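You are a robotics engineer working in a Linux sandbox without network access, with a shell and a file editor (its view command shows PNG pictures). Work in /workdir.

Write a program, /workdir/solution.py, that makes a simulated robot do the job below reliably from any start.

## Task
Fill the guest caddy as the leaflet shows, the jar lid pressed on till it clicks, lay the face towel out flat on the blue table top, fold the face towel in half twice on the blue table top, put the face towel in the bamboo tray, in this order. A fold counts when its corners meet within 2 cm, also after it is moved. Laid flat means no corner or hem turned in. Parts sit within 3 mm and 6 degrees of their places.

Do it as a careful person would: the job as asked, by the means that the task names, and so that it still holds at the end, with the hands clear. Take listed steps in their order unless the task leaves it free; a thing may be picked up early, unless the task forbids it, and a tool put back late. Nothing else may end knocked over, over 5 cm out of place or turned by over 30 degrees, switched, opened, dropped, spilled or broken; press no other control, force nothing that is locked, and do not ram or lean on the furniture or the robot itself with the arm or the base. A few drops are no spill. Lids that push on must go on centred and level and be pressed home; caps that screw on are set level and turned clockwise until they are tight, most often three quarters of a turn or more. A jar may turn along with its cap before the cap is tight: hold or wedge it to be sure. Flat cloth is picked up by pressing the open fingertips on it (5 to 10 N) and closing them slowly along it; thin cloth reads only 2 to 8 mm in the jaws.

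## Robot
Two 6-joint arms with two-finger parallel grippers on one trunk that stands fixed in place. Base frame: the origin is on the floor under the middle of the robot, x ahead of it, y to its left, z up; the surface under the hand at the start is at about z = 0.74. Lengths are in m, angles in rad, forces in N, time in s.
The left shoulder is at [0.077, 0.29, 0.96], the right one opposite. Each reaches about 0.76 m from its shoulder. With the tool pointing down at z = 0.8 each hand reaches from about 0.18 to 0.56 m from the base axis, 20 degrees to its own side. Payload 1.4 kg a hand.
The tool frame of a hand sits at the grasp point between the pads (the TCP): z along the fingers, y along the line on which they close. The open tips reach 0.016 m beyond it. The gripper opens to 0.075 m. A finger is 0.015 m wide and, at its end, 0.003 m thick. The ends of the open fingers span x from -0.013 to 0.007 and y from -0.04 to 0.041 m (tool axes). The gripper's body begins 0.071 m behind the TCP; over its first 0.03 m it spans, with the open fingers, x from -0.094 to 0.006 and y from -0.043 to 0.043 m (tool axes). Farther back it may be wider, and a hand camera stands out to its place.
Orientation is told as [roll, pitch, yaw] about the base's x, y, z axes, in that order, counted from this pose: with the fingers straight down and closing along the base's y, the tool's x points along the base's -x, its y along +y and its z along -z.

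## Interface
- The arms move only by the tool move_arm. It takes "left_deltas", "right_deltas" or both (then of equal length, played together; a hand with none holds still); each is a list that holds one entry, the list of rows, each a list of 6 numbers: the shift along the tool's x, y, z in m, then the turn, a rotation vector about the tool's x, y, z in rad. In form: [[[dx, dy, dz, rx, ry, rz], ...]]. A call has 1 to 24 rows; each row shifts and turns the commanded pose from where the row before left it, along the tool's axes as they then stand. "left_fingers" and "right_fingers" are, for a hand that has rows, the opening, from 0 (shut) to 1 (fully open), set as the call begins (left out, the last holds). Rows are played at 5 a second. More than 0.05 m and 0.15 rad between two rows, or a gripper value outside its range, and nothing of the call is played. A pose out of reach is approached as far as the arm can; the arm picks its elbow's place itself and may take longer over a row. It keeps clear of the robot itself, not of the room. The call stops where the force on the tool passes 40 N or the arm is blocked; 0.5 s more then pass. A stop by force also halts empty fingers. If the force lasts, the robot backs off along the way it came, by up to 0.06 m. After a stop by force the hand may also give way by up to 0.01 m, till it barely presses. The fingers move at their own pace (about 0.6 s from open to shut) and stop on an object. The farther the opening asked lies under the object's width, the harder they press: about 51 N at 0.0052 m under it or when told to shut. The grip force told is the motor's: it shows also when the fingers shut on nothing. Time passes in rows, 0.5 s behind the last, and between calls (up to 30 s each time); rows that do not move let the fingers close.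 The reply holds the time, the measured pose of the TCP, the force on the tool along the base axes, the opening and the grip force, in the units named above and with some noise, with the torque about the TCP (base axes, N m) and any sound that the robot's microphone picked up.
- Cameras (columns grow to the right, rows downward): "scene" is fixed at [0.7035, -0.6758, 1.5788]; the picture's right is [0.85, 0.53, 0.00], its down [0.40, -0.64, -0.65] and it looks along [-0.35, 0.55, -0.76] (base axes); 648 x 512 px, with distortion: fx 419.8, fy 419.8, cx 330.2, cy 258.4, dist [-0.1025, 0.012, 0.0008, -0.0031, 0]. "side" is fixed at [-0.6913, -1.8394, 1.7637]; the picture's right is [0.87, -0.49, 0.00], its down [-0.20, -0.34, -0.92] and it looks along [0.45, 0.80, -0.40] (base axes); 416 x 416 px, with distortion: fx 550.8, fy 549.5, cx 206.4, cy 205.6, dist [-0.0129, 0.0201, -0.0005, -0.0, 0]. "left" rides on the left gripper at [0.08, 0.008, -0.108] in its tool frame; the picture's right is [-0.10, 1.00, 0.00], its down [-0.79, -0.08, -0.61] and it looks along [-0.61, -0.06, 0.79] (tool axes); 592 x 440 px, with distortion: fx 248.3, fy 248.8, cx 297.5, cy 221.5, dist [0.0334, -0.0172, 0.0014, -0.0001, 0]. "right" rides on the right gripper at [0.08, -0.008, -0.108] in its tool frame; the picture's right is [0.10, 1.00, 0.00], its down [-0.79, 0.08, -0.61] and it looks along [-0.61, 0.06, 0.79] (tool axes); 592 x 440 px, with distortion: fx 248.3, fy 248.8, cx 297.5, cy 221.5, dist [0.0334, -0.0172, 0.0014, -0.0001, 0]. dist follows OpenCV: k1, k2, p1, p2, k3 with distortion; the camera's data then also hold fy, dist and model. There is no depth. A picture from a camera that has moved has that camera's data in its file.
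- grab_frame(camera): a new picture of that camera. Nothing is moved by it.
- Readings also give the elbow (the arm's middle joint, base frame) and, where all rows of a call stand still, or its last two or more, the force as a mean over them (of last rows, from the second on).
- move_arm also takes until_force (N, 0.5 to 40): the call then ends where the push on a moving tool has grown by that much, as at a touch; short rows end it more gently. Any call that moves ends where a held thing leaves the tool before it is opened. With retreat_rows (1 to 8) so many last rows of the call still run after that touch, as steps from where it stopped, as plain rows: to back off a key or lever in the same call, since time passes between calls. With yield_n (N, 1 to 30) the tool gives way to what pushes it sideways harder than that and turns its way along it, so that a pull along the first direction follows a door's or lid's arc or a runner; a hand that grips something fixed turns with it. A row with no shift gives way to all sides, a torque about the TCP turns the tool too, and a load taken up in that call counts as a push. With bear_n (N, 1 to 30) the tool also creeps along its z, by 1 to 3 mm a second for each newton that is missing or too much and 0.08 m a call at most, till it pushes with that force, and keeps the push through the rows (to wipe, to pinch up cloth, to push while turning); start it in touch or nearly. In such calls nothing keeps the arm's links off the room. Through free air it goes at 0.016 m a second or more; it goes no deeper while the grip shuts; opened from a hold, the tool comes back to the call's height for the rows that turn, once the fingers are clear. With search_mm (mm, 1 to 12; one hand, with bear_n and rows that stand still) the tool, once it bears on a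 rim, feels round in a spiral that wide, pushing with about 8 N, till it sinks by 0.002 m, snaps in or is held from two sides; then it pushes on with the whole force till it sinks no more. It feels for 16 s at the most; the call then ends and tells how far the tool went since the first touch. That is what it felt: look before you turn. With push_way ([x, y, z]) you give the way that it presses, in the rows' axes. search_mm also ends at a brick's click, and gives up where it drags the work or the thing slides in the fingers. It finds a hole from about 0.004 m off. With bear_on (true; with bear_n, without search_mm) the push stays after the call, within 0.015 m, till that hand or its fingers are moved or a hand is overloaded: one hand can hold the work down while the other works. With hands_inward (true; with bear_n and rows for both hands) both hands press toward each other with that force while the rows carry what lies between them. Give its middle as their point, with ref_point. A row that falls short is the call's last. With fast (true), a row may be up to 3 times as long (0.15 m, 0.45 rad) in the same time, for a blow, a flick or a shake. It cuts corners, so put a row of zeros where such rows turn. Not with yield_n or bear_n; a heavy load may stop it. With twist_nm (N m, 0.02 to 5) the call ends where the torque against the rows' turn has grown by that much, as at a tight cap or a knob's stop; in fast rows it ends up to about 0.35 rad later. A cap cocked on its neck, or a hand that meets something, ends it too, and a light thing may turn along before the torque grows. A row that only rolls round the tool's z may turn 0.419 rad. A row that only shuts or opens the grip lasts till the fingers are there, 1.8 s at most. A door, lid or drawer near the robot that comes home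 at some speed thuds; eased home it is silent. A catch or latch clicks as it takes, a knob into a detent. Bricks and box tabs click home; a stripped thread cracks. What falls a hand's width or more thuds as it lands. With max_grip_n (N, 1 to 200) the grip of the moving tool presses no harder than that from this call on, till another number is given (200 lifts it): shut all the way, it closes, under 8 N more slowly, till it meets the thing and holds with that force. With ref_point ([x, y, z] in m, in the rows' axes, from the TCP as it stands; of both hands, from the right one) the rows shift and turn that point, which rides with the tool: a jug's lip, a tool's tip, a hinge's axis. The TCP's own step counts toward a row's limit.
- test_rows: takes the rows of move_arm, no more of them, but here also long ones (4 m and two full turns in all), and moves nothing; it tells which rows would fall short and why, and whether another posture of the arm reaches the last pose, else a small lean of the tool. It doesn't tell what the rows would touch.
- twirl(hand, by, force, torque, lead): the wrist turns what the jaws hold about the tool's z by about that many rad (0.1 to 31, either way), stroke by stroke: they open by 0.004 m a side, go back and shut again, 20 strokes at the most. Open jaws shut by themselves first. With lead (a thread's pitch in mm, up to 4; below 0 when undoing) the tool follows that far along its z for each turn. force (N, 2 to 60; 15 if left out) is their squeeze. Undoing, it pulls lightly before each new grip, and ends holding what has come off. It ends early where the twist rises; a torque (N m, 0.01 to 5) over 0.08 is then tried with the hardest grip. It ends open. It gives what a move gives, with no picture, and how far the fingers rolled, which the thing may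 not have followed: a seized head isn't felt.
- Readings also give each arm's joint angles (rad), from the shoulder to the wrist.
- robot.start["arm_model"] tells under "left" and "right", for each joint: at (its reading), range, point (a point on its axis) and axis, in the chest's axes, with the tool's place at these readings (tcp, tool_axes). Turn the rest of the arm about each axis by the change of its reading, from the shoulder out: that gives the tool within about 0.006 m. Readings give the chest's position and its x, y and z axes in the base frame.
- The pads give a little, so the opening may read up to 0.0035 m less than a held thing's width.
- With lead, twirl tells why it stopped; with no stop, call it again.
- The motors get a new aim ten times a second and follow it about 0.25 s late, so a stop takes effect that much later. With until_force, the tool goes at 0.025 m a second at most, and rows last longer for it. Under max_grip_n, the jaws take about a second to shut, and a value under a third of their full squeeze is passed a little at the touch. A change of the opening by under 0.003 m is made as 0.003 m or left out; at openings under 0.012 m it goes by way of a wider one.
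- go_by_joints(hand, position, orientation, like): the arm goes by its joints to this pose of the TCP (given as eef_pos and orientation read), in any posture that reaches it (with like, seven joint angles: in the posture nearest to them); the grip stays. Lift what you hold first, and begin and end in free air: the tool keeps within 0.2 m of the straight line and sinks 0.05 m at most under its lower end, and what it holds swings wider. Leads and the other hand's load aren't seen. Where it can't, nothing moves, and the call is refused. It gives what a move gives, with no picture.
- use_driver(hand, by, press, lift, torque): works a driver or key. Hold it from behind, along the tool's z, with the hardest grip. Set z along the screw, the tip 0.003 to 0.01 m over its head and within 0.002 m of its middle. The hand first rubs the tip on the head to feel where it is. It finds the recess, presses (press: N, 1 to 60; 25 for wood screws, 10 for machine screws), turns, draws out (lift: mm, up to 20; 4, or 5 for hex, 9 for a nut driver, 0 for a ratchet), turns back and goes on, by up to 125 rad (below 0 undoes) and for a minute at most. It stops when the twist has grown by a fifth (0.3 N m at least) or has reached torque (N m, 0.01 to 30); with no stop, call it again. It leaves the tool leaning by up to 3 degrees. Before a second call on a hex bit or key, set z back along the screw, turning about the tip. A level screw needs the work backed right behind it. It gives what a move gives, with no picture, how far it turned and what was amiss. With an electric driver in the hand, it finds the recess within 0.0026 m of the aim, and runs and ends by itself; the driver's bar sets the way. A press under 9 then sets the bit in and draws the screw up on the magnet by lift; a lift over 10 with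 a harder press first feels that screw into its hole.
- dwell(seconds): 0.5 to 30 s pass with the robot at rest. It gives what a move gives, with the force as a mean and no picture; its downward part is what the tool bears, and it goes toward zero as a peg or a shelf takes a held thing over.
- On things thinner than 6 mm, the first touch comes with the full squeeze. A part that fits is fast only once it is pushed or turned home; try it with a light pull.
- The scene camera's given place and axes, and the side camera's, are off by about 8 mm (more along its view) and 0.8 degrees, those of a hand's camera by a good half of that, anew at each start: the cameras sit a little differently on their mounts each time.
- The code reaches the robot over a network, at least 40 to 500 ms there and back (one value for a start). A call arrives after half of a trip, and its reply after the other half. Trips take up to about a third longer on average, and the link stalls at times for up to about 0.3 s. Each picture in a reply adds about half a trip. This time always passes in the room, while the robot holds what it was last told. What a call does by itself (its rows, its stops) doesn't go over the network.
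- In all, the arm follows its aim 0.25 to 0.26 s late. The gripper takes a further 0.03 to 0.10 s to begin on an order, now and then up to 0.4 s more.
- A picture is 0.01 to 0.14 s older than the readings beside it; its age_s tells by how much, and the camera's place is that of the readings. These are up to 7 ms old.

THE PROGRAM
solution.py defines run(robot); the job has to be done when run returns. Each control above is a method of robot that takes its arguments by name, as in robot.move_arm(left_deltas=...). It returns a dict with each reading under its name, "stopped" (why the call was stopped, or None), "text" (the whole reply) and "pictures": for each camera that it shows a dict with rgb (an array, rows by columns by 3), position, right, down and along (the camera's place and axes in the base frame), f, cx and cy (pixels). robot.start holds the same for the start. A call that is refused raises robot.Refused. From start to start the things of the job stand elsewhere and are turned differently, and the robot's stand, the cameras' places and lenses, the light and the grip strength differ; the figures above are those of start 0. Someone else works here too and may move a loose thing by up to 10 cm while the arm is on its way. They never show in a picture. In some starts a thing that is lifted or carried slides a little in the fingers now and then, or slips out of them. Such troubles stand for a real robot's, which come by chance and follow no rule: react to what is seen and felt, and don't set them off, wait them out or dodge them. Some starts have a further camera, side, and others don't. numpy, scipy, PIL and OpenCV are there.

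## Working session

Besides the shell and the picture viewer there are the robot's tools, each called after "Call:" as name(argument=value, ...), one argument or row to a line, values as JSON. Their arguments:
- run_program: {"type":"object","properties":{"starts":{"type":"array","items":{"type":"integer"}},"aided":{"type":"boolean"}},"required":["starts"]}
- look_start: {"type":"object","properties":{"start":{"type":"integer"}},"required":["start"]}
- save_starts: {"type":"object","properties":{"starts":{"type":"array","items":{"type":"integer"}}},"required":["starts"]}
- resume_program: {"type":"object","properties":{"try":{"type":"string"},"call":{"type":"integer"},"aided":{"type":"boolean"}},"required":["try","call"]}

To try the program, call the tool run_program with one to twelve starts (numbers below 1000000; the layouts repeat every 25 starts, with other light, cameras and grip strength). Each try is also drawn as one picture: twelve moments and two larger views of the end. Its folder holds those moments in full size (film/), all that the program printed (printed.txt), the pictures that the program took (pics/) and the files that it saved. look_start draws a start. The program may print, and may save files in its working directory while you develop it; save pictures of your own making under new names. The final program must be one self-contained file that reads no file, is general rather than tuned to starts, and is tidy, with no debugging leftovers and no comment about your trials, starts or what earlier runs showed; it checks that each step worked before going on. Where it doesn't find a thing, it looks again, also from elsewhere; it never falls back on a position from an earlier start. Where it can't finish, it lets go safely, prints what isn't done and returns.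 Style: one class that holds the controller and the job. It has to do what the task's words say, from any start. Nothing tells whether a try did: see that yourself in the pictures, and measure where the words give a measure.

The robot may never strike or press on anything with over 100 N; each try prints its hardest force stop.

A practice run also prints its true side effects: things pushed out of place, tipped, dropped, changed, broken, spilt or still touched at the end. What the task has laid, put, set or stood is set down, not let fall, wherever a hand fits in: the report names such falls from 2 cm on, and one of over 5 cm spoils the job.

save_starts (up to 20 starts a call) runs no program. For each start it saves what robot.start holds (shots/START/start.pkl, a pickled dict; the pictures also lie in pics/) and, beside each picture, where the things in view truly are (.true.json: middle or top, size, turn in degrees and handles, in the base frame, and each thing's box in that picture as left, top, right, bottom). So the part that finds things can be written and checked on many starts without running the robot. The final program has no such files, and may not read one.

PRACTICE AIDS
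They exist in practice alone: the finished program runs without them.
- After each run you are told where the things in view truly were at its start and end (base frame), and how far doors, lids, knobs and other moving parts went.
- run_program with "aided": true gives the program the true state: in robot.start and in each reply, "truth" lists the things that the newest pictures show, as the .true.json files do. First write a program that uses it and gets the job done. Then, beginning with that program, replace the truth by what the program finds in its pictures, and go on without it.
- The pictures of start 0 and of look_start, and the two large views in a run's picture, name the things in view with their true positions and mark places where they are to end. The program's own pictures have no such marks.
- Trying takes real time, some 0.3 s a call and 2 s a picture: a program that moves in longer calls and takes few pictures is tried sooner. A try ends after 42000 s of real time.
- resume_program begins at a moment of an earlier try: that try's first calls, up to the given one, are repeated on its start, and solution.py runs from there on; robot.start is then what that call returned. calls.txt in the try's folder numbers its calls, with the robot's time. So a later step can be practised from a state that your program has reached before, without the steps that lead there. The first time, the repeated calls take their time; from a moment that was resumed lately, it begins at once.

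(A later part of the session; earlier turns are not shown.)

View /workdir/view/a.png

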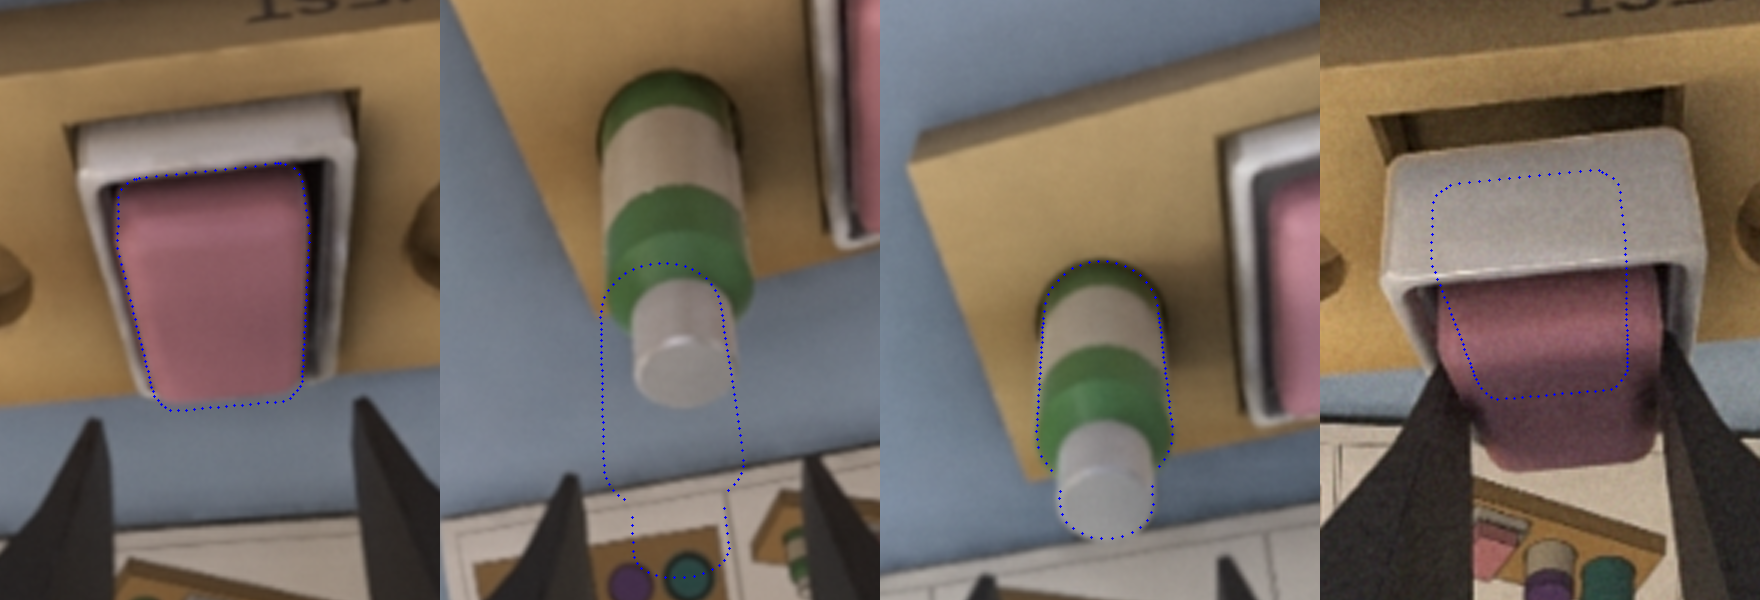

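```bash
cd /workdir/dev; awk -F'[][ ]' '$2>=158 && $2<=185' ../runs/049_start24/log.txt | cut -c1-230; cat > /tmp/t.py <<'E'
import sys; sys.path.insert(0,'/workdir/dev')
from lib import *
D=run_log('049_start24'); S=states('049_start24')
for k in sorted(S):
    if 150<k<180:
        J=job_at(D,S,k); b=J.things['caddy'].p.copy(); v=J.look('left'); t=[t for t in J.robot.r['truth'] if t['name']=='guest caddy']
        print(k,np.round(b,4),np.round(J.things['caddy'].p*1000,1),v.landmarks,t and t[0]['centre'],np.round(J.mean[LASTING['left']]*1000))
E
python /tmp/t.py
```

```text
[158 223] see_held bottle twist [4.2, -41.2, -7.9] [-3.7, 0.2, 3.4] share 0.73 n 62 ['caddy'] est rel seat [8.0, 1.2, 32.7] true rel seat [2.0, 2.5, 37.0] yaw 48 tilt 0
[162 228] settle err [-2.3, 0.2, -6.9] true rel seat [-5.0, 2.5, 18.0] yaw 48 tilt 3
[163 228] see_held bottle twist [0.9, -1.5, -0.9] [0.6, 0.1, -2.7] share 0.57 n 46 ['caddy'] est rel seat [-3.9, 2.3, 16.6] true rel seat [-5.0, 2.5, 18.0] yaw 48 tilt 3
[167 232] settle err [-1.3, -0.0, -3.2] true rel seat [-3.0, 0.5, 15.0] yaw 48 tilt 3
[168 234] go press 4.0 err [1.1, 0.4, -2.7] F [-2.   0.2  3.1] true rel seat [0.0, -0.5, 0.0] yaw 48 tilt 2
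[168 234] goes_home bottle True
[170 237] grip [(0.0422, 0.0)]
[172 239] fit_part bottle [0.9, -1.8, 0.0] share 0.15 n 14 []
[172 239] TROUBLE in check_seated the bottle is not in its seat
[173 239] SCENE [('mug', [372.0, 133.0, 782.0], 0), ('jar', [580.0, 224.0, 775.0], 0), ('dish', [579.0, 159.0, 761.0], 0), ('bottle', [579.0, 96.0, 792.0], 0), ('soap', [577.0, 157.0, 775.0], 0), ('lid', [580.0, 224.0, 802.0], 0),
[174 241] plan_hold bottle 0 {'pitch': 0.45, 'yaw': -0.177, 'put_yaw': -0.177, 'value': 0.011}
[176 244] see_part bottle NOT FOUND
[184 260] see_part bottle NOT FOUND
152 [0.58 0.19 0.74] [580.1 188.7 740. ] ['caddy'] [0.58, 0.19, 0.751] [  4.   2.  -6. -53. -12. -27.]
154 [0.58 0.19 0.74] [580.2 189.2 740. ] ['tray'] [0.58, 0.19, 0.751] [  3.   2.  -6. -53. -12. -28.]
158 [0.58 0.19 0.74] [580.3 189.  740. ] ['caddy'] [0.58, 0.19, 0.751] [  3.   3.  -6. -53. -12. -28.]
163 [0.58 0.19 0.74] [580.3 188.7 740. ] ['caddy'] [0.58, 0.19, 0.751] [  3.   3.  -6. -53. -12. -29.]
172 [0.58 0.19 0.74] [580.3 188.7 740. ] [] [0.58, 0.19, 0.751] [  3.   3.  -6. -53. -12. -29.]
176 [0.58 0.19 0.74] [580.5 188.7 740. ] ['caddy'] [0.58, 0.19, 0.751] [  3.   3.  -7. -52. -12. -28.]
178 [0.58 0.19 0.74] [580.2 189.1 740. ] ['caddy'] [0.58, 0.19, 0.751] [  3.   4.  -7. -53. -12. -29.]
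```

```bash
cd /workdir/dev; cat > /tmp/t.py <<'E'
import sys; sys.path.insert(0,'/workdir/dev')
from lib import *
D=run_log('049_start24'); S=states('049_start24')
for k in (153,154,170,171,172,174,175,176):
    n,kw,r=D['calls'][k-1]; print(k,n,r.get('time_s'),r.get('left_eef_pos'),len(kw.get('left_deltas',[[]])[0]),[(c,{a:b for a,b in p.items() if a in ('age_s','position')}) for c,p in (r.get('pictures') or {}).items()])
print(D['calls'][171][2]['text'][:700]); print(D['calls'][171][2].keys())
ims=[]
for k in (154,172):
    J=job_at(D,S,k); v=J.look('left'); print(v.tcp,J.pose('left')[0]); ims.append(overlay(J,v,1,(0,440)))
cv2.imwrite('/workdir/view/a.png',np.hstack(ims))
E
python /tmp/t.py
```

```text
153 move_arm 215.2 [0.3682, -0.0559, 0.7938] 6 []
154 grab_frame None None 0 [('left', {'position': array([0.27, 0.  , 0.86]), 'age_s': 0.047})]
170 move_arm 236.7 [0.5774, 0.0988, 0.7972] 2 []
171 move_arm 238.7 [0.5705, 0.1014, 0.8536] 6 []
172 grab_frame None None 0 [('left', {'position': array([0.46, 0.12, 0.93]), 'age_s': 0.05})]
174 move_arm 241.0 [0.5545, 0.1075, 0.8562] 2 []
175 move_arm 244.0 [0.5767, 0.1005, 0.8805] 1 []
176 grab_frame None None 0 [('left', {'position': array([0.46, 0.12, 0.95]), 'age_s': 0.026})]
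taken
dict_keys(['stopped', 'text', 'taken', 'truth', 'pictures'])
[ 0.36 -0.06  0.8 ] [ 0.36 -0.06  0.8 ]
[0.56 0.1  0.85] [0.57 0.1  0.86]
```

View /workdir/view/a.png

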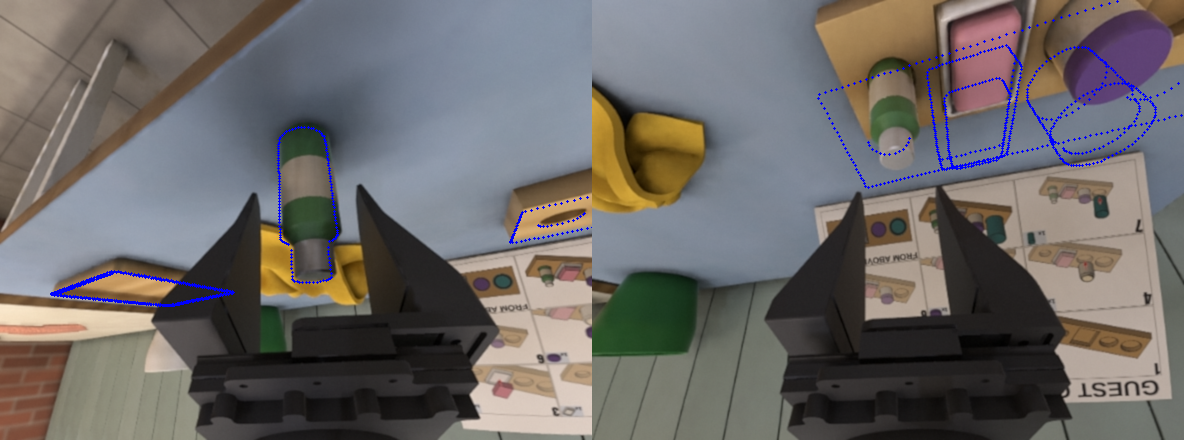

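```bash
cd /workdir/dev; cat > /tmp/t.py <<'E'
import sys; sys.path.insert(0,'/workdir/dev')
from lib import *
np.set_printoptions(precision=3)
D=run_log('049_start24'); S=states('049_start24')
for k in (168,169,170,171,174,175):
    n,kw,r=D['calls'][k-1]; print(k,n,r.get('time_s'),r.get('left_eef_pos'),r['left_orientation'],r['left_joint angles'],r['left_wrist_force'])
print(np.array(D['calls'][170][1]['left_deltas'][0])*1000); print(D['calls'][170][2]['text'][:300])
J=job_at(D,S,172); v=J.look('left'); print(v.angles,J.aims['left'],J.arms['left'].limits.T)
p=J.robot.r['pictures']['left']; print(p['position'],p['along']); print(forward(J.arms['left'],v.angles)[0])
E
python /tmp/t.py
```

```text
168 move_arm 234.4 [0.5775, 0.098, 0.7976] [0.024, -0.358, -0.15] [0.386, 1.175, 0.0, 0.73, 0.894, 1.677, 0.222] [-2.0, 0.2, 3.1]
169 move_arm 235.3 [0.5783, 0.0984, 0.7982] [0.023, -0.356, -0.149] [0.384, 1.183, 0.0, 0.71, 0.906, 1.676, 0.223] [5.3, -2.1, 2.9]
170 move_arm 236.7 [0.5774, 0.0988, 0.7972] [0.024, -0.352, -0.148] [0.384, 1.182, 0.0, 0.716, 0.906, 1.676, 0.222] [1.2, -0.3, 0.2]
171 move_arm 238.7 [0.5705, 0.1014, 0.8536] [0.035, -0.316, -0.154] [0.386, 1.262, 0.0, 0.326, 1.253, 1.676, 0.222] [4.3, -1.1, -1.0]
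174 move_arm 241.0 [0.5545, 0.1075, 0.8562] [0.031, -0.33, -0.154] [0.386, 1.019, 0.0, 0.792, 1.016, 1.676, 0.222] [4.1, -1.6, 0.1]
175 move_arm 244.0 [0.5767, 0.1005, 0.8805] [0.012, -0.405, -0.145] [0.382, 1.066, 0.0, 0.618, 1.063, 1.676, 0.218] [5.8, -2.5, 1.2]
[[-15.561  -0.956 -25.415   7.241 -31.249  -2.942]
 [ -4.002   0.338 -12.073   0.259  -0.895   0.174]
 [ -4.012   0.335 -12.07    0.256  -0.886   0.172]
 [  0.887   0.656  -4.221  -3.522  15.606   1.857]
 [ -2.1     0.438  -8.794  -1.307   5.939   0.861]
 [ -3.949   0.351 -12.058   0.273  -0.943   0.184]]
time_s: 238.7
left_eef_pos: [0.5705, 0.1014, 0.8536]
left_orientation: [0.035, -0.316, -0.154]
left_wrist_force: [4.3, -1.1, -1.0]
left_moment: [0.01, 0.05, -0.02]
left_opening: 0.0422
left_finger_force: 0.0
left_joint angles: [0.386, 1.262, 0.0, 0.326, 1.253, 1.676, 0.222]
left_elbow: [0.312, 0.197
[0.385 1.3   0.283 1.299 1.676 0.221] [0.384 1.28  0.229 1.301 1.67  0.224] [[-2.583 -1.536  0.035 -1.536  0.035 -2.059]
 [ 3.019  2.059  3.054  1.536  3.107  2.059]]
[0.459 0.125 0.927] [ 0.789 -0.148 -0.596]
[0.564 0.104 0.844]
```

```bash
cd /workdir/dev; cat > /tmp/e.py <<'E'
import sys; sys.path.insert(0,'/workdir/dev')
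from ed import edit
edit('src/20_shapes.py',
('''# What still shows of a part that stands in its recess.''','''def hold(name''','''

'''),
('''                  size=np.array(size), edges''','''                  size=np.array(size), sunk=-1.0, edges'''),
('''ROOMY = 0.004''','''# What still shows of a part that has sunk into its seat.
SHAPES.update({"sunken " + name: Record(**{**vars(SHAPES[name]), "sunk": part.depth, "bodies": [
    np.maximum(body, [-1.0, -1.0, part.depth]) for body in SHAPES[name].bodies]})
    for name, part in HOLDS.items() if name != "lid"})
ROOMY = 0.004'''))
edit('src/30_vision.py',("        keep = np.ones(len(where), bool)\n","        keep = (where - p) @ axes[:, 2] > SHAPES[name].sunk + 1e-4\n"))
edit('src/60_find.py',('"sunken " * (name in RECESSES) + name','"sunken " * (name != "lid") + name'))
edit('src/50_core.py',
("PITCHES = (0.0, 0.15, 0.3, 0.45, 0.6, 0.7, -0.2, -0.4)","PITCHES = (0.0, 0.15, 0.3, 0.45, 0.6, 0.7, -0.2, -0.4, -0.6)"),
('''    def picture(self, hand):''','''        kept = np.exp''','''    def picture(self, hand):
        """A picture from a hand at rest; the best of a few where they come overexposed."""
        views, (place, axes) = [], self.cameras[hand]
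        for _ in range(4):
            view = make_view(self.robot.grab_frame(camera=hand)["pictures"][hand])
            tool = view.axes.T @ axes
            view.hand, view.angles = hand, self.angles(hand, (view.place - tool @ place, tool))
            if np.abs(view.angles - self.angles(hand)).max() > 0.015:
                self.reading, views = self.robot.dwell(seconds=0.7), []
                continue
            views.append(view)
            if glare(view) < 0.12:
                break
        return min(views or [view], key=glare)

    def look(self, hand):
        """A new picture from a hand, with all that it tells of the arm's errors taken in."""
        view = self.picture(hand)
'''))
edit('src/65_parts.py',
('''        self.go("left", raised(self.pose("left"), HOLDS[name].rise), step=0.015)
''','''        pose, rise = self.pose("left"), HOLDS[name].rise
        self.go("left", raised(pose, rise - 0.02), self.lifted("left", pose, pose[0][2] + rise), step=0.015)
'''))
E
python /tmp/e.py; grep -n "self.picture(" ../src/*.py; sed -n 62,72p ../src/20_shapes.py; cat > /tmp/t.py <<'E'
import sys; sys.path.insert(0,'/workdir/dev')
from lib import *
d=[]
for r in ('049_start24','049_start38','049_start22','049_start10','048_start1'):
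    D=pickle.load(open(f'/workdir/runs/{r}/log.pkl','rb')); J=GuestCaddyJob(Fake(D['start']))
    for n,kw,rr in D['calls']:
        if n=='grab_frame' and kw['camera'] in HANDS:
            h=kw['camera']; p=dict(rr['pictures'][h],rgb=np.zeros((2,2,3))); v=make_view(p); place,axes=J.cameras[h]; tool=v.axes.T@axes
            d.append(np.abs(J.angles(h,(v.place-tool@place,tool))-J.angles(h)).max())
        elif 'left_eef_pos' in rr: J.reading=rr
print(len(d),np.round(np.percentile(d,[50,75,90,95,98,100])*1000,1))
E
python /tmp/t.py; python t_seat.py 049
```

```text
../src/50_core.py:139:        view = self.picture(hand)
    return Record(height=height, depth=depth, bed=bed, force=force,
                  grips=[Record(width=width, turn=turn, aside=aside) for width, turn, aside in grips],
                  rise=SHAPES[name].size[2] - height + 0.03)


HOLDS = {"dish": hold("dish", 0.017, 0.014, [(0.052, 0.0, 0.0)] + [
             (0.004, turn, side * aside) for turn, aside in ((0.0, 0.024), (np.pi / 2, 0.034))
             for side in (1, -1)]),
         "soap": hold("soap", 0.011, 0.01, [(0.037, 0.0, 0.0), (0.056, np.pi / 2, 0.0)],
                      ("caddy", "dish")),
         "jar": hold("jar", 0.028, 0.014, [(0.044, 0.0, 0.0)]),
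545 [ 3.1  4.3  6.   7.3 12.  47.5]
18 dish 1 [-1.2 -0.3] t[0.  0.5] sp 0.87
19 dish 1 [-0.2 -0.3] t[-1.   0.5] sp 0.92 | soap 0 [0. 0.] t[-6.   2.5] sp 0.73
2 dish 1 [-0.5 -0.3] t[-1.   0.5] sp 0.85
20 dish 1 [-0.5  0.3] t[-1.   1.5] sp 0.83 | soap 1 [-2.4 -0.1] t[-3.   0.5] sp 0.77
22 dish 1 [-0.5  0.4] t[-1.   1.5] sp 0.81Traceback (most recent call last):
  File "/workdir/dev/t_seat.py", line 12, in <module>
    v=J.look('left'); seat=J.things[n]=J.seat(n); ok=J.fit_part(v,n); est=(J.things[n].p-seat.p)@seat.axes
  File "/tmp/all.py", line 1020, in look
    view = self.picture(hand)
  File "/tmp/all.py", line 1011, in picture
    self.reading, views = self.robot.dwell(seconds=0.7), []
                          ^^^^^^^^^^^^^^^^
AttributeError: 'Fake' object has no attribute 'dwell'
```

```bash
cd /workdir/dev; cat > /tmp/e.py <<'E'
import sys; sys.path.insert(0,'/workdir/dev')
from ed import edit
edit('dev/lib.py',("    def grab_frame(s,camera): return s.r\n","    def grab_frame(s,camera): return s.r\n    def dwell(s,seconds): return s.reading\n"),("J.robot.r=D['calls'][k-1][2]","J.robot.r=D['calls'][k-1][2]; J.robot.reading=J.reading"))
edit('src/55_move.py',("for share in (0.7, 1.0)]})","for share in (0.7, 1.0, 1.0)]})"))
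edit('dev/spy.py',("spy('settle', lambda J, r, h, pose, *a, **k: f'err {mm(J.pose(h)[0] - pose[0])} '","spy('settle', lambda J, r, h, pose, *a, **k: f'tries {_T[1] - SETTLE[0]} err {mm(J.pose(h)[0] - pose[0])} from {SETTLE[1]} '"),
("def fitted()","""SETTLE = [0, 0]
_settle = GuestCaddyJob.settle
def settle(J, h, pose, *a, **k):
    SETTLE[:] = _T[1], mm(J.pose(h)[0] - pose[0]); return _settle(J, h, pose, *a, **k)
GuestCaddyJob.settle = settle
def fitted()"""))
E
python /tmp/e.py; python t_seat.py 049; cat > x21.py <<'E'
GuestCaddyJob.do_towel = lambda J: log('LAG', mm(J.sag['left']), mm(J.lag['left']))
E
sed -n 1,30p xw.py; cat smoke.py; cd ..; dev/build.sh dev/spy.py dev/xw.py dev/x21.py dev/x20.py
```

```text
18 dish 1 [-1.2 -0.3] t[0.  0.5] sp 0.87
19 dish 1 [-0.2 -0.3] t[-1.   0.5] sp 0.92 | soap 0 [0. 0.] t[-6.   2.5] sp 0.73
2 dish 1 [-0.5 -0.3] t[-1.   0.5] sp 0.85
20 dish 1 [-0.5  0.3] t[-1.   1.5] sp 0.83 | soap 1 [-2.4 -0.1] t[-3.   0.5] sp 0.77
22 dish 1 [-0.5  0.4] t[-1.   1.5] sp 0.81
24 dish 1 [-0.2  0.6] t[0.  0.5] sp 0.89 | soap 1 [-3.  -1.6] t[-3.  -1.5] sp 0.76 | jar 1 [-1.6  0.5] t[-1.   0.5] sp 0.68 | lid 1 [ 0.8 -0.7] t[0.  0.5] sp 0.87 | bottle 0 [0. 0.] t[-1.   0.5] sp NO
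3 dish 1 [-1.1 -0.4] t[-1.   0.5] sp 0.86 | soap 1 [-0.4 -2.1] t[ 0.  -2.5] sp 0.74
37 dish 1 [ 0.2 -0.2] t[-1.   0.5] sp 0.84 | soap 1 [-3.2 -0.2] t[-3.   0.5] sp 0.72
38 dish 1 [-0.1  0.9] t[-1.   1.5] sp 0.89 | soap 1 [0.3 0.9] t[-1.   1.5] sp 0.66 | jar 1 [-1.1 -0.8] t[-1.   0.5] sp 0.66 | lid 1 [ 0.  -0.5] t[0.  0.5] sp 0.86 | bottle 1 [-1.   0.6] t[0.  0.5] sp NO | mug 1 [-0.1  0.4] t[0.  1.5] sp 0.62
5 dish 1 [-0.2 -0.4] t[-1.   0.5] sp 0.88 | soap 1 [-1.3  2. ] t[-1.   2.5] sp 0.71

import os, re, functools, zlib
def im(v): return (np.asarray(v) * 1000).round().astype(int).tolist()
def jaws(J): return mm([J.reading[h + '_opening'] for h in HANDS])
def tw(J):
    J.robot.grab_frame(camera='scene'); t = J.robot.thing('face towel')
    return None if t is None else np.array(t['own_corners'])
def rel(J, tag):
    c = tw(J)
    if c is None: return log(tag, 'no truth')
    d = norm(c[:, None, :2] - c[:, :2])
    log(tag, im(c), 'open', J.robot.thing('face towel')['lies_open'], 'near', im(np.sort(d, 1)[:, 1]), 'wide', im(d.max()), jaws(J), [im(J.tip(h)) for h in HANDS if J.tip(h)[2] < .795])
    return c
STEP = ['', 0]
def stage(name, tag):
    f = getattr(GuestCaddyJob, name)
    def g(J, *a, **k):
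        STEP[:] = tag, 0
        if tag == 'lay': log('LAY', {h: (im(o.take.tip[:2]), o.take.attitude[:2].round(2).tolist(), o.put.attitude[:2].round(2).tolist()) for h, o in a[0].items()})
        else: log('STEP', tag, a[2:] if tag == 'tug' else '')
        try: return f(J, *a, **k)
        except Trouble as e: log('TROUBLE', tag, e); raise
        finally: rel(J, tag + '.end')
    setattr(GuestCaddyJob, name, g)
for n, t in dict(lay='lay', tug='tug', fold_once='f1', fold_again='f2', put_in_tray='tray', put_cloth_down='down').items(): stage(n, t)
def after(name, tags):
    f = getattr(GuestCaddyJob, name)
    def g(J, *a, **k):
        r = f(J, *a, **k); STEP[1] += 1
        if STEP[0] in tags and inspect.stack()[1].function != 'let_slip': rel(J, '%s.%s%d' % (STEP[0], name[0], STEP[1]))
import sys,os,pickle,cv2,numpy as np
D=pickle.load(open('/workdir/runs/%s/log.pkl'%(sys.argv[1] if len(sys.argv)>1 else '015_start1'),'rb'))
os.makedirs('/tmp/smoke_start1',exist_ok=True); os.chdir('/tmp/smoke_start1')
for n,kw,rr in D['calls']:
    for p in (rr.get('pictures') or {}).values(): p['rgb']=cv2.imdecode(p['rgb'],1)
class R:
    Refused=RuntimeError; start=D['start']; i=0; n=0
    def __getattr__(s,name):
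        def call(**kw):
            s.n+=1
            if s.n>int(sys.argv[2] if len(sys.argv)>2 else 45): raise SystemError('smoke done')
            j=next(j for j in range(s.i,len(D['calls'])) if D['calls'][j][0]==name and D['calls'][j][1].get('camera')==kw.get('camera'))
            if kw.get('camera')!='scene': s.i=j+1
            return D['calls'][j][2]
        return call
g={}; exec(compile(open('/workdir/solution.py').read(),'solution.py','exec'),g); g['run'](R())
print(os.popen('cut -c1-170 log.txt | grep -v "^  " | tail -12').read())
2398 solution.py
```

```bash
cd /workdir/dev; cat > /tmp/e.py <<'E'
import sys; sys.path.insert(0,'/workdir/dev')
from ed import edit
edit('src/65_parts.py',
('''        view = self.look("left")
        self.things[name] = self.seat(name)
''','''        thing, seat = self.things[name], self.seat(name)''','''        for again in (False, True):
            self.things[name] = self.seat(name)
            if again:
                self.travel({"left": self.vantage("left", self.seat(name).p + circle(0.06, 0.0))})
            view = self.look("left")
            self.things[name] = self.seat(name)
            if self.fit_part(view, name):
                break
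        else:
            del self.things[name]
            raise Trouble(f"the {name} is not in its seat")
'''))
E
python /tmp/e.py; cd ..; dev/build.sh dev/spy.py dev/xw.py dev/x21.py dev/x20.py; python dev/smoke.py 011_start21 60
```

```text
2404 solution.py
['calls'][j][0]==name and D['calls'][j][1].get('camera')==kw.get('camera'))
StopIteration

[12 15] see_part jar 0.83 z0.740
[12 15] see_part lid 0.85 z0.740
[12 15] see_part bottle 0.71 z0.740
[12 15] see_part mug 0.85 z0.740
[12 15] find ['caddy [2.5, 1.4, 0.0] -0.4deg', 'tray [-1.5, -0.5, 0.0] -0.3deg', 'dish [0.6, 14.6, 0.0] 2.2deg', 'soap [3.9, 1.0, 0.0] 0.6deg', 'jar [2.7, 1.3, 0.0]', 'li
[14 22] plan_hold dish 0 {'pitch': 0.0, 'yaw': -0.083, 'put_yaw': -0.007, 'value': 0.014}
[16 24] see_part dish 0.66 z0.740
[16 24] fit_part dish [1.6, 1.3, 0.0] -0.1deg share 0.78 n 106 []
[16 24] plan_hold dish 0 {'pitch': 0.0, 'yaw': -0.124, 'put_yaw': -0.007, 'value': 0.014}
[18 26] Traceback (most recent call last):
StopIteration
```

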